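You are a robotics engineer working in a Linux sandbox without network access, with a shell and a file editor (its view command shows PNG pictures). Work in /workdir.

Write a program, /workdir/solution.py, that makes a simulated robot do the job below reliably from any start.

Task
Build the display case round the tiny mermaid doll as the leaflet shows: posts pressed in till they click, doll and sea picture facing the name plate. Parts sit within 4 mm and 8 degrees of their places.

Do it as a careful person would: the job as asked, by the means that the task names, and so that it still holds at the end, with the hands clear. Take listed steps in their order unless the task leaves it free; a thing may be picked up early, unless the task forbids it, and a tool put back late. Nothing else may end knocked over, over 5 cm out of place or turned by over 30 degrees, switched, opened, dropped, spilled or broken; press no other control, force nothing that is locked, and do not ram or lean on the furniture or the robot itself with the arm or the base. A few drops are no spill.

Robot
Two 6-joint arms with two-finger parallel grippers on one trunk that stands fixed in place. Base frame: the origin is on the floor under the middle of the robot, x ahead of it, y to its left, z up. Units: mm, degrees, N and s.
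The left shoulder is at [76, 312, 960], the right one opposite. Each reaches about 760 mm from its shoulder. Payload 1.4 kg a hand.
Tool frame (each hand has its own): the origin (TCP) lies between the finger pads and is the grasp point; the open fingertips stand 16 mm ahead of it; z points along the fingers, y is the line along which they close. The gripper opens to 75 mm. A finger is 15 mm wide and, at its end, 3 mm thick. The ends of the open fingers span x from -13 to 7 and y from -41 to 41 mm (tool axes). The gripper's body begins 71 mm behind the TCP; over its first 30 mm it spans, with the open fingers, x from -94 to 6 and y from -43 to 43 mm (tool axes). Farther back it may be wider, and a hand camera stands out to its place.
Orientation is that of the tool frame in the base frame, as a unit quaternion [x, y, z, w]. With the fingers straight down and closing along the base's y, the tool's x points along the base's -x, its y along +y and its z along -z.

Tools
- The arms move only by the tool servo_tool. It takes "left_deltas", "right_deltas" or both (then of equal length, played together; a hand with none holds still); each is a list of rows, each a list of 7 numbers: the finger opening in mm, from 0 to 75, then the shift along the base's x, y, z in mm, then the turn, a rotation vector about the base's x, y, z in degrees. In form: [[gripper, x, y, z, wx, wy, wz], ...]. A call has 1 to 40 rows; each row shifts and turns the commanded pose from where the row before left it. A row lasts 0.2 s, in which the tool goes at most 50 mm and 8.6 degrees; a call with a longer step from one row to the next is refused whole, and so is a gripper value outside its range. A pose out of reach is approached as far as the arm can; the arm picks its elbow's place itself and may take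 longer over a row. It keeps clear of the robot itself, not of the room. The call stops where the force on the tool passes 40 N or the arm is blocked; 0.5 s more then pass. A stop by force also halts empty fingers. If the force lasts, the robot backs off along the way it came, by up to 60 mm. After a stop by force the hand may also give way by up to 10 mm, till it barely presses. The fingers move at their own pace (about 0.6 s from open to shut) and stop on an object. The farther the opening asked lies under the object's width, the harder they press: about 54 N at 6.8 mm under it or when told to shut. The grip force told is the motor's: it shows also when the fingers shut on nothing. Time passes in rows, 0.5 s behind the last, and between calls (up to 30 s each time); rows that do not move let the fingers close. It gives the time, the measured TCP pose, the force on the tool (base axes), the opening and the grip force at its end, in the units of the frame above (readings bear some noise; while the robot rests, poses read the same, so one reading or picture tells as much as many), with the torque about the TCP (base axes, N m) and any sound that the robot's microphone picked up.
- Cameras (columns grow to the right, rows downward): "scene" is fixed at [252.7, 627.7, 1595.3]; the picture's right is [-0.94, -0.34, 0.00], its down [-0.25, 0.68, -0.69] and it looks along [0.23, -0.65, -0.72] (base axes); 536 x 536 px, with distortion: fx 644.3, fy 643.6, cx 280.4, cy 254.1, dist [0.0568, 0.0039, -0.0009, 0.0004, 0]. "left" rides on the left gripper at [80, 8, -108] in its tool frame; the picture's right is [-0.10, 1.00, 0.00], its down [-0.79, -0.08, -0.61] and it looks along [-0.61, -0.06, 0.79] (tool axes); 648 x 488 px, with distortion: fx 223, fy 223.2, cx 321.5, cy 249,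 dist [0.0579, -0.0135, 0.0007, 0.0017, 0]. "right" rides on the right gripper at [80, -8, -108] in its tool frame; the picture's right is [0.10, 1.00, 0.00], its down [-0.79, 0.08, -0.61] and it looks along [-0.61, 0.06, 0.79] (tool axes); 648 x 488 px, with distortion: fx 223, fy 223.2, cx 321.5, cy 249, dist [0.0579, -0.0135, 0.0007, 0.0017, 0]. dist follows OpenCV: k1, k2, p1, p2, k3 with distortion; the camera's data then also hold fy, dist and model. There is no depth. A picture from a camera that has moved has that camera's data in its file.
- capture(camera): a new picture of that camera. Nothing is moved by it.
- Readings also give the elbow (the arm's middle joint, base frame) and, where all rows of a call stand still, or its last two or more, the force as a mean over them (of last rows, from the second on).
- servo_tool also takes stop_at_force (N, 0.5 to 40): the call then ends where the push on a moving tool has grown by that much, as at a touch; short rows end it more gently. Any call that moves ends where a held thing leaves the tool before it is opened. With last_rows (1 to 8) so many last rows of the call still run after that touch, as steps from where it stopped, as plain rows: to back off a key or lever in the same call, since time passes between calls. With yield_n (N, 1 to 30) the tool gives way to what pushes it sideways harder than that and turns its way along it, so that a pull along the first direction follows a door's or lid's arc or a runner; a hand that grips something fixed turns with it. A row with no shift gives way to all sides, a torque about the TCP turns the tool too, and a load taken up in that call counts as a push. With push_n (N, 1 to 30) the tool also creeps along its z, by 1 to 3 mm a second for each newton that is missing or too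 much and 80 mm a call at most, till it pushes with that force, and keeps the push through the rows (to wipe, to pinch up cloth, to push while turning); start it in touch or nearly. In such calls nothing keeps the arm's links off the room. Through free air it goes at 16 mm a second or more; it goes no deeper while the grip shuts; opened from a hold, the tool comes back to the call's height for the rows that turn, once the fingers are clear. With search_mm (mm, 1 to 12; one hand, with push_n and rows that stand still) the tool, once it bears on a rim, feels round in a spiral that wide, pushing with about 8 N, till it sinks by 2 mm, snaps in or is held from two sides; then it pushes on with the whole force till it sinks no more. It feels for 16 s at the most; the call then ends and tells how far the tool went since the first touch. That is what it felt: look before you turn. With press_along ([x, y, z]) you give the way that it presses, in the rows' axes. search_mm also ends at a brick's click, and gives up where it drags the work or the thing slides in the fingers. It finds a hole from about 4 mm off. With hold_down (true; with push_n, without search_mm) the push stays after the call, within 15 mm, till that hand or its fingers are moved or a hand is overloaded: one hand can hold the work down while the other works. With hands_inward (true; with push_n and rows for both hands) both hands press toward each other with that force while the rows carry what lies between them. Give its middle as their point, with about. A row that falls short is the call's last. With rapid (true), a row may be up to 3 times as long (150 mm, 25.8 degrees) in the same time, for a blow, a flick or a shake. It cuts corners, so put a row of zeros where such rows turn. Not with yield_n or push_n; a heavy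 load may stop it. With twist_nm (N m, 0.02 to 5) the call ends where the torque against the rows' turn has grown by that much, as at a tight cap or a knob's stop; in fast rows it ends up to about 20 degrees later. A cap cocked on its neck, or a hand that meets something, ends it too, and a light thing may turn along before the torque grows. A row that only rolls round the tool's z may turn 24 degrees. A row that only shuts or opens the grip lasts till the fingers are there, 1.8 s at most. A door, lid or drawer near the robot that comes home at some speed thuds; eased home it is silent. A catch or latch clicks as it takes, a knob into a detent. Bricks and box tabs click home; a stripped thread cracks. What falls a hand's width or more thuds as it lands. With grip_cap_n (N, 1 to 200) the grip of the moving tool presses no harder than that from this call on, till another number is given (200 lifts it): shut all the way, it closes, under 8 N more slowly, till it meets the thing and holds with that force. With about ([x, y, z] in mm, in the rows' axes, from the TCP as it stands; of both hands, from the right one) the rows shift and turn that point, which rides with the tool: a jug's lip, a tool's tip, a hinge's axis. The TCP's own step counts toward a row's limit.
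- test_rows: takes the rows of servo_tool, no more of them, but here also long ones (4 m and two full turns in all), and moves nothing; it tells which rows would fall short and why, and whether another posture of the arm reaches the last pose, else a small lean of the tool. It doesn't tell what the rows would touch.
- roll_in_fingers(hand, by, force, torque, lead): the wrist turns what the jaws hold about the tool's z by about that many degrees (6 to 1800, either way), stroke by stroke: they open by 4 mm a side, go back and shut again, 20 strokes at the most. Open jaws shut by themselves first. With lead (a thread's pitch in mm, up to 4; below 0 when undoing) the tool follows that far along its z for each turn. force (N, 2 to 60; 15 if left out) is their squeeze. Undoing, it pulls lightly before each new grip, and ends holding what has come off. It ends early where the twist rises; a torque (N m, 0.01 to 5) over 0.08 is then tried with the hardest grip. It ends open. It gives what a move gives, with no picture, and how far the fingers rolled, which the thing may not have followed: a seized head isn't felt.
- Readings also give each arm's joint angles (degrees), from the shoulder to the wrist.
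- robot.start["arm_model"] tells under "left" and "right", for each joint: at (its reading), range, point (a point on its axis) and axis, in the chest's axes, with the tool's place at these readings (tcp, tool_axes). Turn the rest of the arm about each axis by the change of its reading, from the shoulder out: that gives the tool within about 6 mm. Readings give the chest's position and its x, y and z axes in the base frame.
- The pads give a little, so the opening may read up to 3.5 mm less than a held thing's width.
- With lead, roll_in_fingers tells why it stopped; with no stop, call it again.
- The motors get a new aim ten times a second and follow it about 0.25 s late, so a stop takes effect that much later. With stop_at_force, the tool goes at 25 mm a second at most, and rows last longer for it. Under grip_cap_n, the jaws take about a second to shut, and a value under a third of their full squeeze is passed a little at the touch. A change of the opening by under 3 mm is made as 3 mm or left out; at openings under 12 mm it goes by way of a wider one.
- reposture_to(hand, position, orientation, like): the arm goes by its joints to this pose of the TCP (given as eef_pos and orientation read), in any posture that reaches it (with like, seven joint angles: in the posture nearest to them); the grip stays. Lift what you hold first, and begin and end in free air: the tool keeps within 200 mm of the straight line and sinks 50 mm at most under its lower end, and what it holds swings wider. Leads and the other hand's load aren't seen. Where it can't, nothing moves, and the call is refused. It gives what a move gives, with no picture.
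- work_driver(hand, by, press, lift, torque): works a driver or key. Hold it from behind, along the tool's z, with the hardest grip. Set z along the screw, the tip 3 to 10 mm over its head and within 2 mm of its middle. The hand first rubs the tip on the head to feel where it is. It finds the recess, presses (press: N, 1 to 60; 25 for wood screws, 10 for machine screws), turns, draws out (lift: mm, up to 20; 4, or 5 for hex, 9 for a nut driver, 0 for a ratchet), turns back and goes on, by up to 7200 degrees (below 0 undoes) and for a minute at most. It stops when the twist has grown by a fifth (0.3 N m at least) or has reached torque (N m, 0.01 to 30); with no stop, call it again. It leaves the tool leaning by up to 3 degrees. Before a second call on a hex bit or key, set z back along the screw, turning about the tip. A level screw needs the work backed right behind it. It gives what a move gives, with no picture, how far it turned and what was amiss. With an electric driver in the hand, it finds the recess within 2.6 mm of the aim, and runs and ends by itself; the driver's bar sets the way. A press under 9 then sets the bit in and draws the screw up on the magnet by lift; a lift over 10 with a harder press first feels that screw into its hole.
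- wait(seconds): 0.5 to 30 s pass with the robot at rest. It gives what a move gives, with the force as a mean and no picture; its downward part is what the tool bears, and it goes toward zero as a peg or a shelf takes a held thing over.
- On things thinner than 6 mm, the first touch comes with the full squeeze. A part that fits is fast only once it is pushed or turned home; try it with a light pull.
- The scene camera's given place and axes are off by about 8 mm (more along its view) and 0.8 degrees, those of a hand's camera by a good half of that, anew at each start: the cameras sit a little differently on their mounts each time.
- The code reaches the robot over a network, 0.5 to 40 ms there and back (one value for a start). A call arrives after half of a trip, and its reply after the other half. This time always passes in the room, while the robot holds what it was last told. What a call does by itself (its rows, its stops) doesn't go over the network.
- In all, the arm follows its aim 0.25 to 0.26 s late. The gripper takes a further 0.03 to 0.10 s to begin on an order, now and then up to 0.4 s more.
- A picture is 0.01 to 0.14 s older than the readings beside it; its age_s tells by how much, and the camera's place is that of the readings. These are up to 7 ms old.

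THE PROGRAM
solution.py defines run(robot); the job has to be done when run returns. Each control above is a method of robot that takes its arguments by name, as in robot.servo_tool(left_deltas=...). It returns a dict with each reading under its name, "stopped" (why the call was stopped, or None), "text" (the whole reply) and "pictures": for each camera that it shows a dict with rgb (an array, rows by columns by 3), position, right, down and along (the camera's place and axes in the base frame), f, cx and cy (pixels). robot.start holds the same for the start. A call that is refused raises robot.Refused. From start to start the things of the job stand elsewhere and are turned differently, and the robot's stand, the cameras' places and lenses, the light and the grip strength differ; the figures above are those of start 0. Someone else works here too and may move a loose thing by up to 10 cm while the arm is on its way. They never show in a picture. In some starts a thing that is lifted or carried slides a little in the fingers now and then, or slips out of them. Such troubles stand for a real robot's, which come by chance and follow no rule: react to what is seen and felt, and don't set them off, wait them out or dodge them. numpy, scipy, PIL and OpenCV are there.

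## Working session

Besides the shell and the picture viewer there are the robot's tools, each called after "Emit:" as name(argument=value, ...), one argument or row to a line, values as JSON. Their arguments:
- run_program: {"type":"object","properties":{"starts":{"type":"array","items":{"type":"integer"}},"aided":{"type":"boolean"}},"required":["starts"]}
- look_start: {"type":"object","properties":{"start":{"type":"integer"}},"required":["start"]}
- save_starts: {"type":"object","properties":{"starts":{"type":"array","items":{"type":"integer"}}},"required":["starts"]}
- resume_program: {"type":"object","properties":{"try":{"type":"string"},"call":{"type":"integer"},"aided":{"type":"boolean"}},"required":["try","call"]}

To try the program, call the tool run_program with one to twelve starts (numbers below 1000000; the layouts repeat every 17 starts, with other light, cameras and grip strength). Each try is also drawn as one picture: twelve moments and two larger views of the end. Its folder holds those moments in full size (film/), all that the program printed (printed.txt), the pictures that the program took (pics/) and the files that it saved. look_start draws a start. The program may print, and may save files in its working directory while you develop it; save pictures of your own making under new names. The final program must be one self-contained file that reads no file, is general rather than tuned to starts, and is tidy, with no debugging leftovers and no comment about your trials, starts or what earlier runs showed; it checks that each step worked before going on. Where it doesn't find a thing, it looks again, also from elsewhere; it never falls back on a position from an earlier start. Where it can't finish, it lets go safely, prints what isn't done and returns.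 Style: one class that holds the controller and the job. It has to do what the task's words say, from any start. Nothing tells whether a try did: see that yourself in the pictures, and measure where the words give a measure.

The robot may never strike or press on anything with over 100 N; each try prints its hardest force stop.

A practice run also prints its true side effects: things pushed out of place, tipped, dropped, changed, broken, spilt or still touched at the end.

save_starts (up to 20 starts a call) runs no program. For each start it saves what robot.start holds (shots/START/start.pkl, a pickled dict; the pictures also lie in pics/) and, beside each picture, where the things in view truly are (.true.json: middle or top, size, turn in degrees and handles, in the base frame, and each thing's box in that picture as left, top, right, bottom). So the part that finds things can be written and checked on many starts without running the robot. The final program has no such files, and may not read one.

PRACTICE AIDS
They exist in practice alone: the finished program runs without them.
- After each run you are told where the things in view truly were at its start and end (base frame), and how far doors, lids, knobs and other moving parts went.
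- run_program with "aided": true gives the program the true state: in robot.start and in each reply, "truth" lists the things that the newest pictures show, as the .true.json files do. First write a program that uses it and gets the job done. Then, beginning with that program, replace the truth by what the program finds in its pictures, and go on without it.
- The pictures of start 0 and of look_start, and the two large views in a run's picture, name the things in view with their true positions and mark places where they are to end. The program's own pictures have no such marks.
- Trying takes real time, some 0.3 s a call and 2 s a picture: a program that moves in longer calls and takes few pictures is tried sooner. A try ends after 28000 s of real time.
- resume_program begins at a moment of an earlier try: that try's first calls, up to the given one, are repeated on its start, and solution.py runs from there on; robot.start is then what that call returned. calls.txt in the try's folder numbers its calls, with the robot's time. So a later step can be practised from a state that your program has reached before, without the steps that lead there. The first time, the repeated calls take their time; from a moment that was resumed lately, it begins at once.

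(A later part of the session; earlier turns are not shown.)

```bash
cd /workdir && cat src/a_head.py
```

```text
"""Builds the display case round the mermaid doll, in the leaflet's order.

The hand cameras track the edges of the known parts. One Kalman filter holds where the parts are
(on the table, in their holders or in a hand) and how each arm and camera differs from its readings.
Lengths are in mm, angles in degrees and poses are 4 x 4 matrices.
"""
import re
from itertools import product
from types import SimpleNamespace as Record

import cv2
import numpy as np
from scipy.ndimage import gaussian_filter1d
from scipy.spatial.distance import cdist
from scipy.spatial.transform import Rotation

UP = np.array([0.0, 0.0, 1.0])
TABLE = 730.0
LEVEL = np.array([1, 1, 0, 0, 0, 1])  # the parts of a shift and turn that stay in the table's plane

# The arm's six moving joints: limits, half the width of their friction band, and the band's middle.
JOINT_LOW = np.array([-148.0, -88, 14, -88, 2, -118])
JOINT_HIGH = np.array([173.0, 118, 175, 88, 178, 118])
FRICTION = np.array([0.3, 1.3, 0.85, 0.85, 0.72, 0.55])
DROOP = np.array([0.0, 0.1, 0.1, 0.1, 0.0, 0.0])
BACKLASH = np.array([0.15, 0.04, 0.0, 0.0, 0.0, 0.04])
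STIFFNESS = np.array([1.4, 1.4, 1.4, 0.175, 0.175, 0.175])  # N m for a degree
LEVER = np.array([8.0, 6.0, 5.0, 4.0, 4.0, 2.5])  # about how far the hand goes for a degree
UPPER_ARM, FOREARM, WRIST, HAND = 264.0, np.array([-60.0, 0, 245]), 73.95, np.array([44.0, 0, 166.35])

# Boxes round the robot's own trunk: the beam, the shoulders on it and the mast.
TRUNK = np.array([[(-110, -400, 0), (160, 400, 860)], [(-110, -400, 860), (120, 400, 990)], [(-75, -35, 990), (0, 35, 1700)]])

# Layout of an arm's errors in the filter, with their usual sizes.
OFFSET, MOUNT, SAG, RISE, PLAY = slice(0, 6), slice(6, 12), slice(12, 15), 15, slice(16, 22)
PLAY_SPREAD = np.array([0.1, 0.06, 0.08, 0.08, 0.11, 0.06])
ARM_SPREAD = np.r_[[1.2] * 6, 4, 4, 5, [0.4] * 3, 0.04, 0.15, 0.3, 4, PLAY_SPREAD]
USUAL_SAG = np.array([0.04, 0.3, 0.85])

# A finger's outline as its hand's camera sees it (tool axes; y is counted from the pad).
FINGER = np.array([[6.9, 21.2, -45.4], [6.6, 7.5, -12.0], [6.4, 2.7, 15.65],
                   [5.2, 0.4, 16.4], [-6.3, -0.3, 13.7], [-47.2, 2.1, -31.9]])

# The kit. A thing's origin is in the middle of its underside and its front looks along its -y.
PLINTH_TOP, HOLE_PITCH, RECESS_DEPTH = 22.0, 50.0, 6.0
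POST_LENGTH, TENON, LID_RIM = 126.0, 11.0, 6.0
PANE_WIDTH, PANE_HEIGHT = 91.0, 113.0
CASE_TOP = PLINTH_TOP + POST_LENGTH - TENON

# The doll above its foot, as ellipsoids: colour, middle, radii and rotation vector.
DOLL = [
    ("skin", 0, 0.6, 84.2, 9.5, 9.9, 12.9, 0, 0, 0),
    ("hair", 0, 3.4, 86.6, 11.4, 10.6, 11.3, 0, 0, 0),
    ("hair", 0, 7.1, 72.6, 11.1, 5.6, 15.8, 0, 0, 0),
    ("pink", 0, 0.1, 58.7, 8.3, 8.5, 15.9, 0, 0, 0),
    ("skin", 11.8, -1, 62, 2.8, 2.8, 7.9, -13, -26, 3),
    ("skin", 9.4, -7, 53.8, 8.3, 2.8, 2.8, 1, -19, 41),
    ("teal", 0, -0.2, 45.5, 10.5, 10.3, 12.5, 0, 0, 0),
    ("teal", 0, -1.7, 38.5, 10.3, 10.2, 17.9, 2, 0, 0),
    ("purple", 6.9, -2, 18.4, 8.1, 4.9, 3.9, -83, 21, 19),
]

# Colours as log brightness, red over blue and green over both, each less the table's: usual values and spreads.
COLOURS = {
    "walnut": ((-1.1, 0.2, -0.05), (0.45, 0.28, 0.07)),
    "bright": ((0.0, -0.1, 0.0), (0.5, 0.8, 0.3)),
    "beech": ((-0.25, -0.02, 0.05), (0.2, 0.2, 0.03)),
    "gold": ((-0.7, 0.55, 0.19), (0.55, 0.28, 0.09)),
    "velvet": ((-1.0, -0.95, -0.17), (0.35, 0.25, 0.09)),
    "blue": ((-0.6, -1.0, 0.04), (0.4, 0.42, 0.13)),
    "not blue": ((0.0, 0.0, 0.0), (2.0, 0.45, 0.3)),
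    "sea": ((-0.55, -1.2, 0.1), (0.4, 0.35, 0.08)),
    "plain": ((-0.7, -0.66, -0.09), (0.45, 0.2, 0.06)),
    "teal": ((-0.65, -1.0, 0.21), (0.45, 0.42, 0.14)),
    "pink": ((-0.4, -0.02, -0.2), (0.45, 0.16, 0.07)),
    "hair": ((0.0, -0.39, -0.09), (0.5, 0.12, 0.05)),
    "skin": ((-0.2, -0.02, -0.045), (0.45, 0.14, 0.04)),
    "purple": ((-0.65, -0.4, -0.38), (0.45, 0.28, 0.17)),
}


# ---------------------------------------------------------------- geometry

def frame(turn=np.eye(3), place=(0, 0, 0)):
    pose = np.eye(4)
    pose[:3, :3], pose[:3, 3] = turn, place
    return pose


def shift(x=0.0, y=0.0, z=0.0):
    return frame(place=(x, y, z))


def spin(x=0.0, y=0.0, z=0.0):
    return frame(cv2.Rodrigues(np.radians([x, y, z]))[0])


def hinge(axis, angles):
    """Turns about one axis, for an array of angles."""
    poses = np.zeros(np.shape(angles) + (4, 4))
    i, j = (axis + 1) % 3, (axis + 2) % 3
    poses[..., axis, axis] = poses[..., 3, 3] = 1
    poses[..., i, i] = poses[..., j, j] = np.cos(np.radians(angles))
    poses[..., j, i] = np.sin(np.radians(angles))
    poses[..., i, j] = -poses[..., j, i]
    return poses


def twist(step):
    """The pose that is shifted by step[:3] and turned by the rotation vector step[3:]."""
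    return frame(cv2.Rodrigues(np.radians(step[3:6]))[0], step[:3])


def untwist(pose):
    return np.r_[pose[:3, 3], Rotation.from_matrix(pose[:3, :3]).as_rotvec(degrees=True)]


def inv(pose):
    return frame(pose[:3, :3].T, -pose[:3, :3].T @ pose[:3, 3])


def adjoint(pose):
    """Maps a small twist of a frame in its own axes to the same motion in the axes that its pose is given in."""
    turn = pose[:3, :3]
    return np.block([[turn, np.radians(np.cross(pose[:3, 3], turn.T).T)], [0 * turn, turn]])


def carry(pose, points):
    return np.asarray(points, float) @ pose[:3, :3].T + pose[:3, 3]


def carry_by_each(poses, points):
    return points @ poses[:, :3, :3].transpose(0, 2, 1) + poses[:, None, :3, 3]


def gap(start, end):
    """Shift and turn from one pose to another, in the axes that both are given in."""
    return untwist(frame(end[:3, :3] @ start[:3, :3].T, end[:3, 3] - start[:3, 3]))


def stepped(pose, step):
    """The pose after a shift and a turn about its own origin, in the axes that it is given in."""
    return frame(twist(step)[:3, :3] @ pose[:3, :3], pose[:3, 3] + step[:3])


def close(pose, other):
    """Whether two poses are within a centimetre and a few degrees of each other."""
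    return norm(gap(pose, other) * (1, 1, 1, 2, 2, 2)) < 12


def raised(poses, heights):
    poses = poses.copy()
    poses[..., 2, 3] += heights
    return poses


def heading(pose):
    return np.degrees(np.arctan2(pose[..., 1, 0], pose[..., 0, 0]))


def wrap(angle, period=360):
    return (angle + period / 2) % period - period / 2


def norm(vectors):
    return np.linalg.norm(vectors, axis=-1)


def grid(*axes):
    return np.stack(np.meshgrid(*axes, indexing="ij"), -1).reshape(-1, len(axes))


def span(reach, step):
    return np.arange(-int(reach / step), int(reach / step) + 1) * float(step)


def hand_pose(place, azimuth, lean):
    """Fingers leaning from straight down toward the azimuth, closing level, the camera trailing."""
    return shift(*place) @ spin(z=azimuth) @ spin(y=180 - lean)


# ---------------------------------------------------------------- kinematics (side: left -1, right 1)

def chain(side, joints):
    """The tool's pose and the places of shoulder, elbow and the two wrist joints (for one posture or many)."""
    angles = np.transpose(joints)
    pose = shift(60, -300 * side, 960) @ hinge(2, side * angles[0]) @ shift(20)
    places = [pose[..., :3, 3]]
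    for angle, link in zip(angles[1:4], ((0, 0, UPPER_ARM), FOREARM, (0, 0, WRIST))):
        pose = pose @ hinge(1, angle) @ shift(*link)
        places.append(pose[..., :3, 3])
    return pose @ hinge(0, side * (angles[4] - 90)) @ hinge(2, side * angles[5]) @ shift(*HAND), np.array(places)


def solve(side, pose):
    """Joint angles for a tool pose (or many); beyond reach the elbow's angle goes on falling below its limit."""
    x, y, z = np.moveaxis((pose @ np.r_[-HAND, 1])[..., :3] - [60, -300 * side, 960], -1, 0)
    azimuth = np.degrees(np.arctan2(y, x))
    local = hinge(2, -azimuth) @ pose
    pitch = np.arctan2(local[..., 0, 2], local[..., 2, 2])
    pitch = pitch + 2 * np.pi * (pitch < -np.pi / 2)
    yaw = np.degrees(np.arcsin(np.clip(-local[..., 1, 2], -1, 1)))
    roll = heading(hinge(0, -yaw) @ hinge(1, -np.degrees(pitch)) @ local)
    out, rise = np.hypot(x, y) - 20 - WRIST * np.sin(pitch), z - WRIST * np.cos(pitch)
    forearm = norm(FOREARM)
    cosine = (out ** 2 + rise ** 2 - UPPER_ARM ** 2 - forearm ** 2) / (2 * UPPER_ARM * forearm)
    bend = np.arccos(np.clip(cosine, -1, 1)) - np.sqrt(2 * np.maximum(cosine - 1, 0))
    shoulder = np.arctan2(out, rise) - np.arctan2(forearm * np.sin(bend), UPPER_ARM + forearm * np.cos(bend))
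    elbow = bend + np.arctan2(-FOREARM[0], FOREARM[2])
    return np.stack([side * azimuth, *np.degrees([shoulder, elbow, pitch - shoulder - elbow]), side * yaw + 90, side * roll], -1)


def joint_room(joints):
    """Degrees to the nearest joint limit; the stretched elbow counts as nearer than it is."""
    return np.minimum((joints - JOINT_LOW) * [1, 1, 0.5, 1, 1, 1], JOINT_HIGH - joints).min(-1)


def between(start, end, pace):
    """Postures on a straight line in joint space, about so many mm apart, the start left out."""
    count = int(norm((end - start) * LEVER) / pace) + 1
    return np.linspace(start, end, count + 1)[1:]


def bending(side, joints):
    """How the links' weight loads the joints (N m), in one column for each kind of joint."""
    pose, (shoulder, elbow, pitch, wrist) = chain(side, joints)
    level = spin(z=side * joints[0])[:3, 1]
    masses = [(0.9, (shoulder + elbow) / 2), (1.0, (elbow + pitch) / 2), (0.4, (pitch + wrist) / 2),
              (1.0, wrist + pose[:3, :3] @ [10, 0, 60])]
    axes = [level, level, level, side * np.cross(level, wrist - pitch) / WRIST]
    loads = np.zeros((6, 3))
    for j, (place, axis, kind) in enumerate(zip((shoulder, elbow, pitch, wrist), axes, (0, 0, 1, 2))):
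        moment = sum(mass * (middle - place) for mass, middle in masses[j:])
        loads[j + 1, kind] = -9.81e-3 * np.cross(moment, UP) @ axis
    return loads


def jacobian(side, joints, spot=np.eye(4)):
    """Shift and turn of a frame on the tool for a degree of each joint."""
    pose = chain(side, joints)[0] @ spot
    return np.array([gap(pose, moved @ spot) for moved in chain(side, joints + 0.01 * np.eye(6))[0]]).T / 0.01


def yielding(ways, force):
    """How far the soft joints give under a force (a vector) at the frame which the Jacobian is for."""
    return np.degrees(force @ ways[:3]) / 1000 / STIFFNESS


# ---------------------------------------------------------------- shapes

def edge(start, end, face_a, face_b, spacing=4.0, dark=(0, 0, 0)):
    """Points on an edge. Each row: place, direction, the normals of its two faces, the way to its darker side."""
    start, end = np.asarray(start, float), np.asarray(end, float)
    length = norm(end - start)
    along = (end - start) / length
    inset = min(1.5, length / 4)
    places = start + np.linspace(inset, length - inset, max(2, int(length / spacing)))[:, None] * along
    return np.c_[places, np.tile(np.r_[along, face_a, face_b, dark], (len(places), 1))]


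def sides(half_x, half_y):
    """For each side of a rectangle: its normal, its direction and its two ends."""
    half = np.array([half_x, half_y, 0])
    for out, along in (((1, 0, 0), (0, 1, 0)), ((0, 1, 0), (-1, 0, 0)), ((-1, 0, 0), (0, -1, 0)), ((0, -1, 0), (1, 0, 0))):
        out, along = np.array(out, float), np.array(along, float)
        yield out, along, (out - along) * half, (out + along) * half


def box_edges(half_x, half_y, low, high, top=True, bottom=True, spacing=4.0):
    edges = []
    for out, along, a, b in sides(half_x, half_y):
        edges.append(edge(b + low * UP, b + high * UP, out, along, spacing))
        if top:
            edges.append(edge(a + high * UP, b + high * UP, out, UP, spacing))
        if bottom:
            edges.append(edge(a + low * UP, b + low * UP, out, out, spacing))
    return edges


def ring(radius, height, upright=False):
    """A round edge that shows from above or, if it is the foot of an upright wall, from outside."""
    angle = np.arange(28) * 2 * np.pi / 28
    out = np.c_[np.cos(angle), np.sin(angle), 0 * angle]
    face = out if upright else 0 * out + UP
    return np.c_[radius * out + height * UP, np.cross(UP, out), face, face, 0 * out]


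def box_balls(low, high):
    """Balls (place and radius) that about fill a box."""
    radius = (high - low).min() / 2
    counts = np.ceil((high - low - 2 * radius) / max(1.5 * radius, 9)).astype(int) + 1
    places = grid(*[np.linspace(a + radius, b - radius, count) for a, b, count in zip(low, high, counts)])
    return np.c_[places, np.full(len(places), radius)]


def shape(edges, *boxes, clear=False, lumps=None):
    """Edges to track, and boxes (half x, half y, low, high) that take up room and, unless clear, hide things."""
    boxes = [(np.array([-x, -y, low], float), np.array([x, y, high], float)) for x, y, low, high in boxes]
    return Record(edges=np.vstack(edges), clear=clear, lumps=lumps, boxes=boxes,
                  balls=np.vstack([box_balls(*box) for box in boxes] or [[]]))


def hand_balls(opening):
    """Balls in the tool frame that about fill fingers, body, wrist and camera."""
    balls = [(x, y, -92, 22) for x in (-72, -44, -16) for y in (-24, 0, 24)]
    balls += [(x, y, -77, 6) for x in (-88, 0) for y in range(-36, 37, 12)]
    balls += [(-44, 0, z, 42) for z in (-120, -166)] + [(x, 0, -124, 11) for x in (15, 30, 45, 60)] + [(82, 0, -119, 24)]
    for z in (14.5, 9, 2, -6, -15, -26, -39, -55):
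        radius = np.interp(z, (-70, -45, -12, 16), (14, 10.6, 3.8, 1.5))
        back = np.interp(z, (-70, -32, 16), (-88, -48, -8))
        for x in np.linspace(7 - radius, back + radius, int((7 - back) / max(2 * radius, 5)) + 1):
            balls += [(x, way * (opening / 2 + radius), z, radius) for way in (-1, 1)]
    balls += [(6, way * (opening / 2 + 1), z, 1) for z in range(-70, -10, 9) for way in (-1, 1)]
    return np.array(balls)


def box_distance(points, low, high):
    outside = np.maximum(low - points, points - high)
    return norm(np.maximum(outside, 0)) + np.minimum(outside.max(-1), 0)


def plinth_shape():
    edges = box_edges(67.9, 67.9, 0, PLINTH_TOP) + [ring(17.75, PLINTH_TOP)]
    for _, _, _, corner in sides(HOLE_PITCH, HOLE_PITCH):
        middle = corner + PLINTH_TOP * UP
        edges += [edge(middle + a, middle + b, UP, UP, 2.5, -out) for out, _, a, b in sides(5.3, 5.3)]
    return shape(edges, (68, 68, 0, PLINTH_TOP))


def post_shape():
    edges = box_edges(9, 9, TENON, POST_LENGTH - 4, top=False, bottom=False, spacing=5)
    for out, along, a, b in sides(9, 9):
        for way in (along, -along):
            lip = 9 * out + 1.95 * way
            edges.append(edge(lip + TENON * UP, lip + (POST_LENGTH - 6) * UP, out, out, 6, -way))
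            edges.append(edge(lip + TENON * UP, 9 * (out + way) + TENON * UP, out, out, 2))
    for out, along, a, b in sides(4.8, 4.8):
        edges += [edge(b + UP, b + TENON * UP, out, along, 2.5), edge(a + 0.2 * UP, b + 0.2 * UP, out, out, 2)]
    return shape(edges, (4.8, 4.8, 0.2, TENON), (9, 9, TENON, POST_LENGTH))
< truncated lines 340-411 >
..., 0)):
    """Points that show a colour, if they have a normal only toward that side."""
    points = np.asarray(points, float).reshape(-1, 3)
    return Record(colour=colour, points=points, normals=np.broadcast_to(normals, points.shape).astype(float))


def border(half_x, half_y, height):
    return np.vstack([np.linspace(a, b, 4, endpoint=False) for _, _, a, b in sides(half_x, half_y)]) + height * UP


def doll_probes():
    lumps, ways = SHAPES["doll"].lumps, Rotation.random(40, random_state=1).apply(UP)
    groups = [probes("teal", (0, -1, 38))]
    for colour in ("teal", "pink", "hair", "skin", "purple"):
        own = lumps.colours == colour
        points = (lumps.middles[own, None] + 0.9 * ways @ lumps.axes[own].transpose(0, 2, 1)).reshape(-1, 3)
        normals = (ways @ np.linalg.inv(lumps.axes[own])).reshape(-1, 3)
        depths = norm(np.einsum("kij,nkj->nki", np.linalg.inv(lumps.axes), points[:, None] - lumps.middles))
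        bare = (depths.min(1) > 0.89) & (depths[:, ~own].min(1) > 1) & ((colour != "skin") | (points[:, 2] < 86))
        groups.append(probes(colour, points[bare], (normals / norm(normals)[:, None])[bare]))
    return groups


# What tells each kind by its colours; the first point is the one that a search starts from.
PROBES = {
    "plinth": [probes("velvet", grid((0, -9, 9), (0, -9, 9), (17,))), probes("walnut", np.r_[border(61, 61, 22), border(30, 30, 22)]),
               probes("bright", border(81, 81, 10))],
    "lid": [probes("gold", grid((0, -4, 4), (0,), (32,))), probes("walnut", np.r_[border(59, 59, 14), border(35, 35, 14)]),
            probes("bright", border(77, 77, 7))],
    "block": [probes("bright", border(38, 47, 9))],
    "rack": [probes("beech", np.r_[[(0, 0, 20)], border(47, 78, 20)])],
    "post": [probes("walnut", np.r_[[(0, 0, 68)], grid((-7, 7), (-7, 7), (18, 68, 121))])],
    "pane": [],
    "backdrop": [probes("blue", grid((0, -20, 20, -39, 39), (0,), (95, 80, 107))),
                 probes("not blue", np.r_[grid((-54, 54), (0,), (65, 85, 105)), grid((-30, 0, 30), (0,), (125,))])],
    "doll": doll_probes(),
}

# What tells the front of a thing that otherwise looks the same after these turns.
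FRONTS = {
    "plinth": ((0, 90, 180, 270), [probes("gold", grid(span(24, 6), (-68.5,), (9, 13)), (0, -1, 0))]),
    "backdrop": ((0, 180), [probes(colour, grid(span(30, 15), (1.5 * way,), (85, 100)), (0, way, 0))
                            for colour, way in (("sea", -1), ("plain", 1))]),
}


# Where the hands look from, one after the other, till all is found: side, place, azimuth and lean.
OUTLOOKS = [(1, (330, -170, 1040), 10, 18), (-1, (330, 380, 1040), -25, 18), (1, (330, 40, 1040), 15, 18),
            (-1, (330, 190, 1040), -10, 18), (1, (330, -330, 1060), 25, 22), (-1, (300, 520, 1060), -20, 22),
            (1, (430, -120, 1060), 0, 30), (-1, (430, 280, 1060), 0, 30), (1, (260, -100, 1000), 10, 35),
            (-1, (240, 300, 1000), 10, 35), (1, (460, -300, 1020), 75, 30), (-1, (440, 500, 1020), -75, 30)]


def handling(top, depths, azimuths, best_lean, offsets=(0,), **facts):
    """Grips on a part, with their depths under its top and how much each is liked, and further facts about handling it."""
    depth, azimuth, lean, x = grid(depths, azimuths, np.arange(-50, 81, 5), offsets).T
    grips = hinge(2, azimuth) @ hinge(1, 180 - lean)
    grips[:, 0, 3], grips[:, 2, 3] = x, top - depth
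    likings = -abs(lean - best_lean) / 8 - abs(abs(x) - offsets[0]) / 8 - abs(depth - depths[0]) / 12
    return Record(grips=grips, depths=depth, likings=likings, **facts)


# opening: of the fingers beside it; widths: read while it is held; entry: the height over its place at which it first
# touches; turns: those that leave it looking the same; play: the usual shifts and turns from its place as it sits;
# slack: the shift, rise, tilt and turn up to which it counts as seated. The rack is held by its first pane.
HANDLING = {
    "post": handling(POST_LENGTH, (18,), (0, 90, 180, 270), 25, opening=34, widths=(14, 21), weight=0.3, entry=TENON,
                     turns=(0, 90, 180, 270), play=(0.25, 0.25, 0.2, 0.4, 0.4, 1.2), slack=(3, 3, 4, 6)),
    "pane": handling(PANE_HEIGHT, (15, 8, 22, 30, 38, 45), (0, 180), 30, (0, 8, -8, 16, -16, 22, -22), opening=20, widths=(0.7, 5), weight=0.3,
                     entry=CASE_TOP - PLINTH_TOP, turns=(0, 180), play=(0.5, 0.25, 0.1, 0.5, 0.1, 0.2), slack=(3.2, 3, 3, 4)),
    "doll": handling(97, (12,), np.arange(0, 360, 15), 20, opening=44, widths=(9, 32), weight=0.3, entry=RECESS_DEPTH,
                     turns=(0,), play=(0.5, 0.5, 0.3, 0.3, 0.3, 3), slack=(2.5, 2.5, 4, 5)),
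    "lid": handling(39, (8,), np.arange(0, 360, 15), 25, opening=44, widths=(12, 28), weight=1.6, entry=LID_RIM,
                    turns=(0, 90, 180, 270), play=(1.5, 1.5, 0.3, 0.2, 0.2, 1), slack=(3.2, 1.8, 1.5, 4)),
    "rack": handling(PANE_HEIGHT, (68, 56, 44), (0, 180), 30, (32, -32, 0), opening=20, widths=(0.7, 5), entry=20, turns=(0,)),
}
HANDLING["backdrop"] = Record(**{**vars(HANDLING["pane"]), "turns": (0,)})

# The leaflet's steps: the kind of part, and its place on the plinth.
STEPS = [
    ("left back post", "post", shift(-HOLE_PITCH, HOLE_PITCH, PLINTH_TOP - TENON)),
    ("right back post", "post", shift(HOLE_PITCH, HOLE_PITCH, PLINTH_TOP - TENON)),
    ("sea backdrop", "backdrop", shift(0, HOLE_PITCH, PLINTH_TOP)),
    ("doll", "doll", shift(0, 0, PLINTH_TOP - RECESS_DEPTH)),
    ("left front post", "post", shift(-HOLE_PITCH, -HOLE_PITCH, PLINTH_TOP - TENON)),
    ("right front post", "post", shift(HOLE_PITCH, -HOLE_PITCH, PLINTH_TOP - TENON)),
    ("left pane", "pane", shift(-HOLE_PITCH, 0, PLINTH_TOP) @ spin(z=90)),
    ("right pane", "pane", shift(HOLE_PITCH, 0, PLINTH_TOP) @ spin(z=90)),
    ("front pane", "pane", shift(0, -HOLE_PITCH, PLINTH_TOP)),
    ("lid", "lid", shift(0, 0, CASE_TOP - LID_RIM)),
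]


# ---------------------------------------------------------------- pictures

def picture(data):
    """A camera's picture with its lens, its reported pose and a copy in which dark and light edges weigh alike."""
    u, _, v = np.linalg.svd(np.array([data["right"], data["down"], data["along"]]).T)
    rgb = np.asarray(data["rgb"])
    return Record(rgb=rgb, told=frame(u @ v, data["position"]), size=np.array(rgb.shape[1::-1]),
                  focal=np.array([data["f"], data.get("fy", data["f"])]), middle=np.array([data["cx"], data["cy"]]),
                  dist=np.array(data.get("dist", np.zeros(5)), float), masked=np.zeros(rgb.shape[:2], np.uint8), maps={},
                  claimed=np.zeros(rgb.shape[:2], np.uint8),
                  soft=cv2.GaussianBlur(16 * np.sqrt(rgb.astype(np.float32) + 4), (0, 0), 0.5))


def project(pic, points):
    """Pixels of points that are given in the camera's axes."""
    depth = np.maximum(points[..., 2], 1e-3)
    x, y = np.clip(points[..., 0] / depth, -1.9, 1.9), np.clip(points[..., 1] / depth, -1.5, 1.5)
    k1, k2, p1, p2, k3 = pic.dist
    r = x * x + y * y
    gain = 1 + r * (k1 + r * (k2 + r * k3))
    return np.stack([x * gain + 2 * p1 * x * y + p2 * (r + 2 * x * x),
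                     y * gain + p1 * (r + 2 * y * y) + 2 * p2 * x * y], -1) * pic.focal + pic.middle


def in_view(pic, points):
    """Which points (camera axes) fall in the picture and not on the robot's own hand."""
    pixels = project(pic, points)
    inside = (points[..., 2] > 20) & (pixels > 3).all(-1) & (pixels < pic.size - 4).all(-1)
    cell = np.clip(pixels.round().astype(int), 0, pic.size - 1)
    return inside & (pic.masked[cell[..., 1], cell[..., 0]] == 0)


def blot(mask, pic, points):
    """Marks in a mask what the hull of points (camera axes) covers."""
    if (points[:, 2] > 5).any():
        cv2.fillConvexPoly(mask, cv2.convexHull(project(pic, points).round().astype(np.int32)), 1)


def sample(image, pixels):
    """The image's values between its pixels."""
    flat = pixels.reshape(-1, 2).astype(np.float32)
    grid = np.resize(flat, (len(flat) // 1000 + 1, 1000, 2))
    values = cv2.remap(image, grid[..., 0], grid[..., 1], cv2.INTER_CUBIC, borderMode=cv2.BORDER_REPLICATE)
    return values.reshape(-1, *image.shape[2:])[:len(flat)].reshape(pixels.shape[:-1] + image.shape[2:])


def behind(eye, points, boxes, pad):
    """Which points lie behind one of the boxes as seen from the eye (all in the boxes' axes)."""
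    rays = points - eye
    rays[np.abs(rays) < 1e-9] = 1e-9
    hidden = np.zeros(len(points), bool)
    for low, high in boxes:
        a, b = (low - pad - eye) / rays, (high + pad - eye) / rays
        enter, leave = np.minimum(a, b).max(1), np.maximum(a, b).min(1)
        hidden |= (enter < leave) & (enter < 1) & (leave > 0)
    return hidden


def edge_peaks(pic, pose, edges, reach, tinted=False):
    """Looks across edge points, so many pixels either way and in half pixels.

    Gives how they move across with a twist of the thing, and the places and strengths of the picture's edges.
    """
    pixels = project(pic, carry(pose, edges[:, :3]))
    along = project(pic, carry(pose, edges[:, :3] + edges[:, 3:6])) - pixels
    along /= norm(along)[:, None] + 1e-9
    across = along[:, ::-1] * [1, -1]
    dark = ((project(pic, carry(pose, edges[:, :3] + edges[:, 12:15])) - pixels) * across).sum(1).round(3)
    slope = ((project(pic, carry_by_each(pose @ NUDGES, edges[:, :3])) - pixels) * across).sum(2).T / 0.01
    steps = span(reach + 1, 0.5)
    line = pixels[:, None] + steps[:, None] * across[:, None]
    profile = sum(sample(pic.soft, line + k * along[:, None]) for k in (-1, 0, 1)) / 3
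    rise = profile[:, 2:] - profile[:, :-2]
    strength = norm(rise)
    if tinted:  # the pane draws the colour behind it toward a pale teal
        teal = profile[..., 1] - profile[..., 0]
        toward = (teal[:, 2:] - teal[:, :-2]) * np.sign(dark[:, None] * (22 - teal[:, 1:-1]))
        strength = np.clip(3.5 * toward, 0, 1.3 * strength)
    a, b, c = strength[:, :-2], strength[:, 1:-1], strength[:, 2:]
    peak = (b >= a) & (b > c) & (tinted | (rise.sum(2)[:, 1:-1] * dark[:, None] <= 0))
    return slope, steps[2:-2] + peak * 0.25 * (a - c) / np.minimum(a - 2 * b + c, -1e-6), peak * b


def trust(strengths):
    return np.clip((strengths - 3) / 8, 0, 1)


def best_alignment(ways, places, strengths, random):
    """The mix of ways (columns, of unit spread) that brings most points onto edges, sought from many starts."""
    rows, middle = np.arange(len(ways)), places.shape[1] // 2

    def read(table, mixes):
        return table[rows, np.clip((2 * mixes @ ways.T + middle + 0.5).astype(int), 0, 2 * middle)]

    def ranked(mixes, density):
        merit = read(np.minimum(density, 1), mixes).sum(1) - 2 * (mixes ** 2).sum(1)
        return mixes[np.argsort(-merit)]

    mixes = random.normal(size=(1200, ways.shape[1])) * random.uniform(0.4, 1.6, (1200, 1))
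    for blur, count in ((2, 40), (1.2, 24), (0.7, 12)):
        density, moment = (5 * blur * gaussian_filter1d(trust(strengths) * each, 2 * blur, mode="constant") for each in (1, places))
        mixes = np.r_[ranked(mixes, density - 0.4 * gaussian_filter1d(density, 10))[:count], 0 * mixes[:1]]
        for _ in range(3):
            weighted = ways.T * read(density / (density + 0.3), mixes)[:, None] / (2 * blur) ** 2
            pull = weighted @ read(moment / (density + 1e-6), mixes)[..., None]
            mixes = np.linalg.solve(weighted @ ways + np.eye(ways.shape[1]), pull)[..., 0]
    return ranked(mixes, density)[0]


def edge_score(pic, poses, edges):
    """For each of several poses (thing in camera axes), the mean contrast (0 to 1) across the edges that face the camera."""
    points = carry_by_each(poses, edges[:, :3])
    pixels = project(pic, points)
    along = project(pic, carry_by_each(poses, edges[:, :3] + edges[:, 3:6])) - pixels
    across = along[..., ::-1] * [1, -1] / (norm(along)[..., None] + 1e-9)
    contrast = norm(sample(pic.soft, pixels + 1.2 * across) - sample(pic.soft, pixels - 1.2 * across))
    facing = np.maximum(turned_to(poses, points, edges[:, 6:9]), turned_to(poses, points, edges[:, 9:12])) >= 0
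    return (np.minimum(contrast / 25, 1) * in_view(pic, points) * facing).sum(1) / (facing.sum(1) + 1)


def turned_to(poses, points, normals):
    """The cosine between normals (in the thing's axes) and the way from their points (in its axes) to the camera."""
    return -(normals @ poses[:, :3, :3].transpose(0, 2, 1) * points).sum(-1) / norm(points)


def likeness(pic, colour, points):
    """How much the picture looks like a colour (0 to 1) at points in the camera's axes."""
    if not pic.maps:
        logs = np.log(pic.rgb.astype(np.float32) + 6)
        tones = logs @ np.array([[1 / 3, 1, -0.5], [1 / 3, 0, 1], [1 / 3, -1, -0.5]], np.float32)
        bare = tones[pic.masked == 0]
        table = np.r_[bare[(bare[:, 1] > 0.33) & (bare[:, 0] > np.median(bare[:, 0]))], [(4.87, 0.46, 0.01)] * 3000]
        pic.maps["tones"] = cv2.GaussianBlur(tones, (0, 0), 0.6) - np.median(table, 0)
    if colour not in pic.maps:
        usual, spread = COLOURS[colour]
        pic.maps[colour] = 1 / (1 + (((pic.maps["tones"] - usual) / spread) ** 2).sum(2) ** 2 / 4)
    cell = np.clip(project(pic, points).round().astype(int), 0, pic.size - 1)
    spoken_for = pic.claimed[cell[..., 1], cell[..., 0]] * (colour == "walnut")
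    return pic.maps[colour][cell[..., 1], cell[..., 0]] * (1 - 0.65 * spoken_for)


def colour_score(pic, poses, groups):
    """For each of several poses (thing in camera axes), how well all groups of probes show their colours (0 to 1)."""
    score = np.ones(len(poses))
    for group in groups:
        points = carry_by_each(poses, group.points)
        weight = np.where(group.normals.any(1), np.clip(turned_to(poses, points, group.normals) - 0.2, 0, 1), 1)
        values = np.where(in_view(pic, points), likeness(pic, group.colour, points), 0.25)
        score *= ((weight * values).sum(1) + 0.15) / (weight.sum(1) + 0.3)
    return score ** (1 / len(groups))


def twists(steps):
    poses = np.tile(np.eye(4), (len(steps), 1, 1))
    poses[:, :3, :3], poses[:, :3, 3] = Rotation.from_rotvec(steps[:, 3:], degrees=True).as_matrix(), steps[:, :3]
    return poses


NUDGES = twists(0.01 * np.eye(6))


def hunt(score, poses, about, spread, random, rounds=(1, 0.7, 0.4, 0.2)):
    """Poses, the best scoring first. Round by round, the best are varied along and about a frame in the thing."""
    for shrink in rounds:
        best = poses[np.argsort(-score(poses))[:40]]
        steps = random.normal(size=(len(best) * 20, 6)) * spread * shrink
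        poses = np.r_[best, np.repeat(best, 20, 0) @ about @ twists(steps) @ inv(about)]
    return poses[np.argsort(-score(poses))]


def edges_in(pose, edges):
    """A thing's edges in the axes that its pose is given in."""
    return np.c_[carry(pose, edges[:, :3]), (edges[:, 3:].reshape(-1, 3) @ pose[:3, :3].T).reshape(-1, 12)]
```

```bash
cd /workdir && cat src/f_job.py
```

```text
    # ------------------------------------------------------------ handling one part

    def holds(self, arm):
        least, most = HANDLING[arm.held.kind].widths
        return least < arm.width < most

    def jostle(self, thing, by=1.5):
        """Allows for a touch having pushed a thing, or what it stands in, along the table."""
        if thing:
            self.loosen(self.root(thing), (by, by, 0, 0, 0, by * 0.6))

    def goal(self, plan, height=0.0):
        """The pose of the part so high over its place."""
        return self.where(plan.base) @ plan.goal @ shift(z=height)

    def over(self, plan, height):
        """The pose of the tool that has the held part so high over its place."""
        return self.goal(plan, height) @ inv(plan.thing.pose)

    def astray(self, plan):
        """Shift and turn of the part from its place."""
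        return untwist(inv(self.goal(plan)) @ self.where(plan.thing))

    def highest(self, arm, pose, least, most):
        """The greatest height over a pose, within bounds, that the arm reaches with ease."""
        return next((z for z in np.arange(most, least, -10) if self.room(arm, [shift(z=z) @ pose]) > 9), least)

    def post_watcher(self, plan, afresh=False):
        """Takes the other hand out of the way, to where it sees the part go into its place."""
        arm, thing, watcher = plan.arm, plan.thing, self.other(plan.arm)
        start, hover = self.where(thing), self.goal(plan, plan.entry + 4)
        stops = [shift(z=z) @ end @ plan.grip for end in (start, self.goal(plan)) for z in (0, 70, 140)]
        postures = [self.reach(arm, stop) for stop in stops if self.room(arm, [stop]) > 0] + [self.posture(arm)]
        avoid = [self.body(arm, postures, plan.how.opening, (thing.shape, inv(plan.grip)))]
        poses = {**self.poses(watcher.view), thing.name: hover, "other hand": hover @ plan.grip}
        low, high = thing.shape.boxes[0]
        points = carry(hover, grid(*zip(low[:2], high[:2]), (-1,)))
        facing = hover[:3, 1] if thing.kind in ("pane", "backdrop") else (hover @ plan.grip)[:3, 1]
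        watcher.opening = 75
        pose = self.viewpoint(watcher, points, poses, avoid, facing, thing, afresh=afresh)[1]
        if pose is None or norm(gap(pose, self.where(watcher))) > 1:
            self.travel(watcher, watcher.home if pose is None else pose)

    def draw_up(self, plan):
        """Opens the fingers and raises the hand clear of the part."""
        arm = plan.arm
        self.set_fingers(arm, plan.how.opening)
        self.glide(arm, shift(z=self.highest(arm, self.where(arm), plan.rise, plan.rise + 20)) @ self.where(arm), 10)

    def pick(self, plan):
        """Grips the part where it stands. Tells whether it is between the fingers; if not, the hand is clear of it."""
        arm, thing = plan.arm, plan.thing
        over = lambda height: shift(z=height) @ self.where(thing) @ plan.grip
        rise = self.highest(arm, over(0), plan.rise, plan.rise + 20)
        arm.opening = plan.how.opening
        if not (self.travel(arm, over(rise)) and self.all_in_place(thing) and self.match(self.root(thing), 1, arm) > 0.5):
            return False
        self.settle(arm, over(rise), within=(2.5, 2.5, 6), tries=4)
        if not self.glide(arm, over(0), 10):
            self.look(arm)
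            if self.match(self.root(thing), 1) > 0.4 and self.settle(arm, over(0), within=(1.3, 1.3, 2), tries=5) < 3:
                self.set_fingers(arm, 0)
                self.jostle(thing, 1)
                self.cov = self.cov + self.mishap(thing) / 8
                self.look()
                if plan.how.widths[0] < arm.width < plan.how.widths[1]:
                    return True
        self.draw_up(plan)
        self.jostle(thing, 3)
        thing.misses += 1
        return False

    def lift(self, plan):
        """Draws the gripped part straight up. Tells whether it came along."""
        arm, thing = plan.arm, plan.thing
        plan.origin = Record(**{**vars(plan), "base": thing.parent, "goal": thing.pose, "entry": 15})
        pose, clear = inv(self.where(arm)) @ self.where(thing), TABLE + CASE_TOP + 25 - self.where(thing)[2, 3]
        if thing.kind not in KIT:  # flat sides lie flat on the pads
            pose = inv(plan.grip @ twist(untwist(inv(pose @ plan.grip)) * (1, 0, 1, 0, 1, 0)))
        square = 0.4 if thing.kind in ("pane", "backdrop") else 0.8
        arm.held = self.put(thing, arm, pose, (1.2, 0.35, 1.2, square, 1.2, square), inv(pose))
        start = self.where(arm)
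        top = shift(z=self.highest(arm, start, plan.rise, max(clear, plan.rise + 20))) @ start
        self.follow(arm, np.r_[self.line(arm, start, shift(z=24) @ start, 6), self.line(arm, shift(z=24) @ start, top, 18)])
        self.jostle(plan.origin.base)
        self.look()
        return self.holds(arm)

    def hover(self, plan, height, tries=6):
        """Nudges the held part's foot to a height over its place, or over a spot a little aside."""
        self.settle(plan.arm, shift(*plan.aside) @ self.over(plan, height), plan.thing.pose[:3, 3], (0.5, 0.5, 1.5), tries)

    def align(self, plan):
        """Brings the held part's foot just over its place by sight, and lets it creep in."""
        for height in (5, 2.5, 2.5, 2.5):
            self.hover(plan, plan.entry + height)
            self.look()
            miss = gap(shift(*plan.aside) @ self.goal(plan), self.where(plan.thing))
            if height < 5 and norm(miss[:2]) < 1.2 and norm(miss[3:]) < 1.5:
                break
        self.hover(plan, plan.entry + 1, 4)
        self.hover(plan, plan.entry - 2, 4)

    def lower(self, plan, height, pace=4.0):
        """Lowers the held part toward a height over its place. Gives the height that it got to."""
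        self.glide(plan.arm, self.over(plan, height), pace)
        self.jostle(plan.base, 0.7)
        self.look()
        return self.astray(plan)[2]

    def seat_post(self, plan):
        """Presses the tenon into its hole, ever harder while it sinks, till it clicks."""
        arm, line = plan.arm, shift(*plan.aside) @ self.over(plan, 0)
        self.clicked = False
        for force in (3, 6, 9, 12, 15, 18, 21, 24):
            height = self.astray(plan)[2]
            if self.clicked or (force > 9 and height > TENON - 5) or norm(gap(line, self.where(arm))[:2]) > 6:
                break
            if self.press(arm, shift(z=max(height - 1, 0)) @ line, force):
                break
        self.press(arm, self.where(arm), 0)
        self.jostle(plan.base, 0.7)
        return self.clicked

    def seat_pane(self, plan):
        """Slides the pane down its grooves."""
        return all(self.lower(plan, height, 4 if height > 100 else 6) < height + 5 for height in (plan.entry - 10, 80, 50, 20, -2))

    def set_down(self, plan):
        """Lowers the part till it rests in its place."""
        return self.lower(plan, -2, 3) < 1.8

    def place(self, plan, seat, tries):
        """Takes the held part over its place and seats it, in several tries. Tells whether it sits."""
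        arm = plan.arm
        for attempt in range(tries):
            if attempt % 3 == 2:
                self.post_watcher(plan, afresh=True)
            if norm(self.astray(plan)[:2]) > 12:
                self.travel(arm, self.over(plan, self.highest(arm, self.over(plan, 0), plan.entry + 10, plan.entry + 30)))
            if not self.holds(arm):
                break
            if not self.all_in_place(plan.base or self.plinth) or norm(self.astray(plan)[:2]) > 12:
                continue
            plan.aside = self.random.uniform(-1, 1, 2) * np.clip(0.15 * (attempt - 2), 0, 1)
            self.glide(arm, self.over(plan, plan.entry + 6), 7)
            self.align(plan)
            if self.holds(arm) and seat(plan):
                return True
            self.glide(arm, shift(z=plan.entry + 10 - self.astray(plan)[2]) @ self.where(arm), 6)
        return False

    def release(self, plan):
        """Lets go of the part where it is."""
        arm, thing = plan.arm, plan.thing
        arm.held = None
        self.press(arm, self.where(arm), 0)
        self.put(thing, plan.base, plan.goal, (1, 1, 1.5, 1, 1, 3 if thing.shape.lumps else 1.5))
        self.jostle(plan.base)
        self.draw_up(plan)

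    def seen_in_place(self, plan):
        """Whether the part shows in its place, from where the cameras are or else from elsewhere."""
        for attempt in range(3):
            if attempt:
                self.close_look(plan.thing)
                self.loosen(plan.thing, (1, 1, 1.5, 1, 1, 2))
            self.look()
            miss = self.astray(plan)
            if self.match(plan.thing) > 0.4 and (np.abs([norm(miss[:2]), miss[2], norm(miss[3:5]), miss[5]]) < plan.how.slack).all():
                return True
        return False

    def bring(self, plan):
        """Takes a part from where it is to its place. Tells whether it is there."""
        seat = {"post": self.seat_post, "pane": self.seat_pane, "backdrop": self.seat_pane}.get(plan.thing.kind, self.set_down)
        self.post_watcher(plan)
        if not self.pick(plan):
            return False
        if self.lift(plan) and self.place(plan, seat, 20):
            self.release(plan)
            return self.seen_in_place(plan)
        if not self.holds(plan.arm):
            raise RuntimeError(f"the {plan.thing.kind} slipped out of the fingers")
        self.place(plan.origin, self.set_down, 8)
        self.release(plan.origin)
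        return False

    # ------------------------------------------------------------ the rack, where its far end is out of reach

    def slide_rack(self, pose):
        """Slides the rack to a pose by its first pane. Tells whether it got there."""
        rack = self.kit["rack"]
        handle = self.contents(rack)[0]
        plan = self.choose([handle], None, pose @ handle.pose, sliding=True)
        if not plan:
            return False
        arm = plan.arm
        self.post_watcher(plan)
        if not self.pick(plan):
            return False
        gripped, start, force = raised(self.where(arm), 2), rack.pose, 2.0
        for _ in range(24):
            before, rest = self.where(arm), gap(rack.pose, pose)
            size = max(norm(rest[:3]), 4 * abs(rest[5]))
            if size < 7:
                break
            aim = stepped(rack.pose, rest * min(1, 18 / size)) @ inv(rack.pose) @ before
            step = (gap(before, aim) * LEVEL)[:3]
            if self.press(arm, stepped(gripped, gap(gripped, aim) * LEVEL), force, step / norm(step), 5):
                break
            moved = gap(before, self.where(arm)) * LEVEL
            force = np.clip(force + (step - moved[:3]) @ step / norm(step) / 12, 0, 12)
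            self.stand(rack, stepped(before, moved) @ inv(before) @ rack.pose)
            self.look()
        self.press(arm, self.where(arm), 0)
        self.draw_up(plan)
        self.jostle(rack)
        self.cov = self.cov + self.mishap(handle)
        self.look()
        self.rack_home = inv(rack.pose) @ start @ self.rack_home
        return close(rack.pose, pose)

    def rack_places(self, start, farthest):
        """Poses to which the rack can be drawn from a start toward the table's edge, as it stands or turned a little."""
        rack, plinth = self.kit["rack"], self.where(self.plinth)
        others = np.vstack([carry(self.where(t), t.shape.balls[:, :3]) for t in self.known() if self.root(t) is not rack])
        room = lambda pose: box_distance(carry(inv(pose), others), *rack.shape.boxes[0]).min()
        outermost = lambda pose: np.abs(carry(inv(plinth) @ pose, rack.shape.edges[:, :3])[:, 0]).max()
        yield start
        for distance, turn in grid(np.arange(15, farthest + 1, 15), (0, 1)):
            turn *= np.clip(6 - heading(inv(plinth) @ start), -distance / 4, distance / 4)
            poses = [shift(*-distance * (plinth @ spin(z=bearing))[:3, 1]) @ start @ spin(z=turn) for bearing in (0, 6, -12, 12, -24)]
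            yield from [pose for pose in poses if room(pose) > min(room(start) - 1, 16) and carry(inv(plinth), pose[:3, 3])[1] > -55
                        and outermost(pose) < max(outermost(start) + 2, 225)][:1]

    def arrange_rack(self, things, place):
        """Draws the rack nearer if that brings the things within easy reach, and puts it back before its last pane goes.

        Tells whether it then stands well.
        """
        rack = self.kit["rack"]
        present, options = rack.pose, []
        start, farthest = (present @ self.rack_home, 30) if len(self.contents(rack)) == 1 else (present, 150)
        for pose in list(self.rack_places(start, farthest)):
            rack.pose = pose
            plan = self.choose(things, self.plinth, place)
            if plan:
                options.append((plan.worth - 3 * (pose is not start) - norm(gap(start, pose)) / 25, pose))
                if plan.worth > -8:
                    break
        rack.pose = present
        pose = max(options, key=lambda option: option[0], default=(0, present))[1]
        return close(present, pose) or self.slide_rack(pose)

    # ------------------------------------------------------------ the job

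    def do_step(self, name, kind, place):
        """Brings a part of the kind to its place on the plinth. The rack's first pane, its handle, is kept till last."""
        for attempt in range(8):
            things = [thing for thing in self.kit.values() if thing.kind == kind and not thing.built]
            things = [thing for thing in things if thing.parent is self.plinth] or things[kind == "pane" and len(things) > 1:]
            if things[0].parent is self.kit["rack"] and not self.arrange_rack(things, place) and attempt < 4:
                continue
            plan = self.choose(things, self.plinth, place)
            if not plan:
                raise RuntimeError(f"I find no way to bring the {name} to its place")
            if self.bring(plan):
                self.put(plan.thing, self.plinth, plan.goal, plan.how.play).built = True
                return
        raise RuntimeError(f"the {name} won't go into its place")

    def run(self):
        steps = list(STEPS)
        try:
            for arm in self.arms:
                self.calibrate_camera(self.snap(arm))
            self.survey()
            while steps:
                self.do_step(*steps[0])
                steps.pop(0)
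            print("The display case is built.")
        except (RuntimeError, self.robot.Refused) as trouble:
            print(f"Stopped: {trouble}. Not done: {', '.join(name for name, _, _ in steps)}.")
        for arm in self.arms:
            arm.opening = 75
            self.travel(arm, arm.home)
```

```bash
cd /workdir && sed -n 338,414p src/a_head.py
```

```text
        edges += [edge(b + UP, b + TENON * UP, out, along, 2.5), edge(a + 0.2 * UP, b + 0.2 * UP, out, out, 2)]
    return shape(edges, (4.8, 4.8, 0.2, TENON), (9, 9, TENON, POST_LENGTH))


def pane_shape(clear):
    """A clear pane shows only as an outline that is tinted on its inner side."""
    edges = box_edges(PANE_WIDTH / 2 - 0.1, 1.5, 0, PANE_HEIGHT - 0.1, bottom=not clear, spacing=2.5 if clear else 4)
    if clear:
        edges = np.vstack(edges + [edge(a, b, out, -UP, 2.5) for out, _, a, b in sides(PANE_WIDTH / 2 - 0.1, 1.5)])
        edges[:, 12:15] = -edges[:, 6:9] - edges[:, 9:12]
    return shape(edges, (PANE_WIDTH / 2, 1.5, 0, PANE_HEIGHT), clear=clear)


def doll_shape():
    """A round foot and ellipsoids (lumps), of which those off the middle come in pairs."""
    rows = [(colour, np.multiply(row, (1, 1, 1, 1, 1, 1, 1, 1, 1) if way > 0 else (-1, 1, 1, 1, 1, 1, 1, -1, -1)))
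            for colour, *row in DOLL for way in ((1, -1) if row[0] else (1,))]
    lumps = Record(colours=np.array([colour for colour, _ in rows]), middles=np.array([row[:3] for _, row in rows]),
                   axes=np.array([spin(*row[6:])[:3, :3] * row[3:6] for _, row in rows]))
    return shape([ring(17, 12.5), ring(17, 1.9, upright=True)], (15.5, 15.5, 0, 14), (15, 12, 14, 72), (11, 12, 72, 97), lumps=lumps)


def lump_depths(lumps, eye, points):
    """Where the ray to each point enters each lump, as a share of the way to the point (infinite if it misses)."""
    back = np.linalg.inv(lumps.axes)
    start, rays = np.einsum("kij,kj->ki", back, eye - lumps.middles), np.einsum("kij,nj->nki", back, points - eye)
    a, b, c = (rays ** 2).sum(2), (rays * start).sum(2), (start ** 2).sum(1) - 1
    return np.where(b * b > a * c * (1 + 1e-6), (-b - np.sqrt(np.abs(b * b - a * c))) / a, np.inf)


def outline(lumps, eye, edges):
    """The edges that the lumps don't hide from the eye, and the lumps' own outlines against other colours."""
    rows = [edges[lump_depths(lumps, eye, edges[:, :3]).min(1) > 1]]
    for colour, middle, axes in zip(lumps.colours, lumps.middles, lumps.axes):
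        toward = np.linalg.solve(axes, eye - middle)
        angle = np.linspace(0, 2 * np.pi, int(np.sort(norm(axes.T))[1:].sum()) + 4, endpoint=False)[:, None]
        _, first, second = np.linalg.svd(toward[None])[2]
        round_ = np.cos(angle) * first + np.sin(angle) * second
        places = middle + (toward / (toward @ toward) + np.sqrt(1 - 1 / (toward @ toward)) * round_) @ axes.T
        along = np.cross(toward, round_) @ axes.T
        depths = lump_depths(lumps, eye, places)
        seen = (depths.min(1) > 1) & np.isinf(depths[:, lumps.colours == colour]).all(1)
        rows.append(np.c_[places, along / norm(along)[:, None], np.zeros((len(places), 9))][seen])
    return np.vstack(rows)


def finger_shape(opening):
    edges = []
    for way in (-1, 1):
        line = (FINGER + [0, opening / 2, 0]) * [1, way, 1]
        edges += [edge(a, b, (0.6, 0, -0.8), (0.6, 0, -0.8), 3) for a, b in zip(line, line[1:])]
    return shape(edges)


SHAPES = {
    "plinth": plinth_shape(),
    "block": shape(box_edges(35.8, 44.9, 0, 17.5), (36, 45, 0, 18)),
    "rack": shape(box_edges(53.1, 84.1, 0, 19.8), (53, 84, 0, 20)),
    "lid": shape(box_edges(65.85, 65.85, 0.5, 13.9), (66, 66, 0, 14), (11, 11, 14, 39)),
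    "doll": doll_shape(),
    "post": post_shape(),
    "pane": pane_shape(True),
    "backdrop": pane_shape(False),
}


# The things that stand on the table, and the parts in the holders: name, kind, holder and pose.
KIT = ("plinth", "doll", "lid", "rack", "block")
HELD = [(f"post {k}", "post", "block", shift(x, y, 6.5)) for k, (x, y) in enumerate(grid((-22, 22), (-28, 28)))]
HELD += [(f"pane {k}", "pane", "rack", shift(0, y, 4.8)) for k, y in enumerate((-67.5, -22.5, 22.5))]
HELD += [("backdrop", "backdrop", "rack", shift(0, 67.5, 4.8))]


def probes(colour, points, normals=(0, 0, 0)):
    """Points that show a colour, if they have a normal only toward that side."""
    points = np.asarray(points, float).reshape(-1, 3)
    return Record(colour=colour, points=points, normals=np.broadcast_to(normals, points.shape).astype(float))
```

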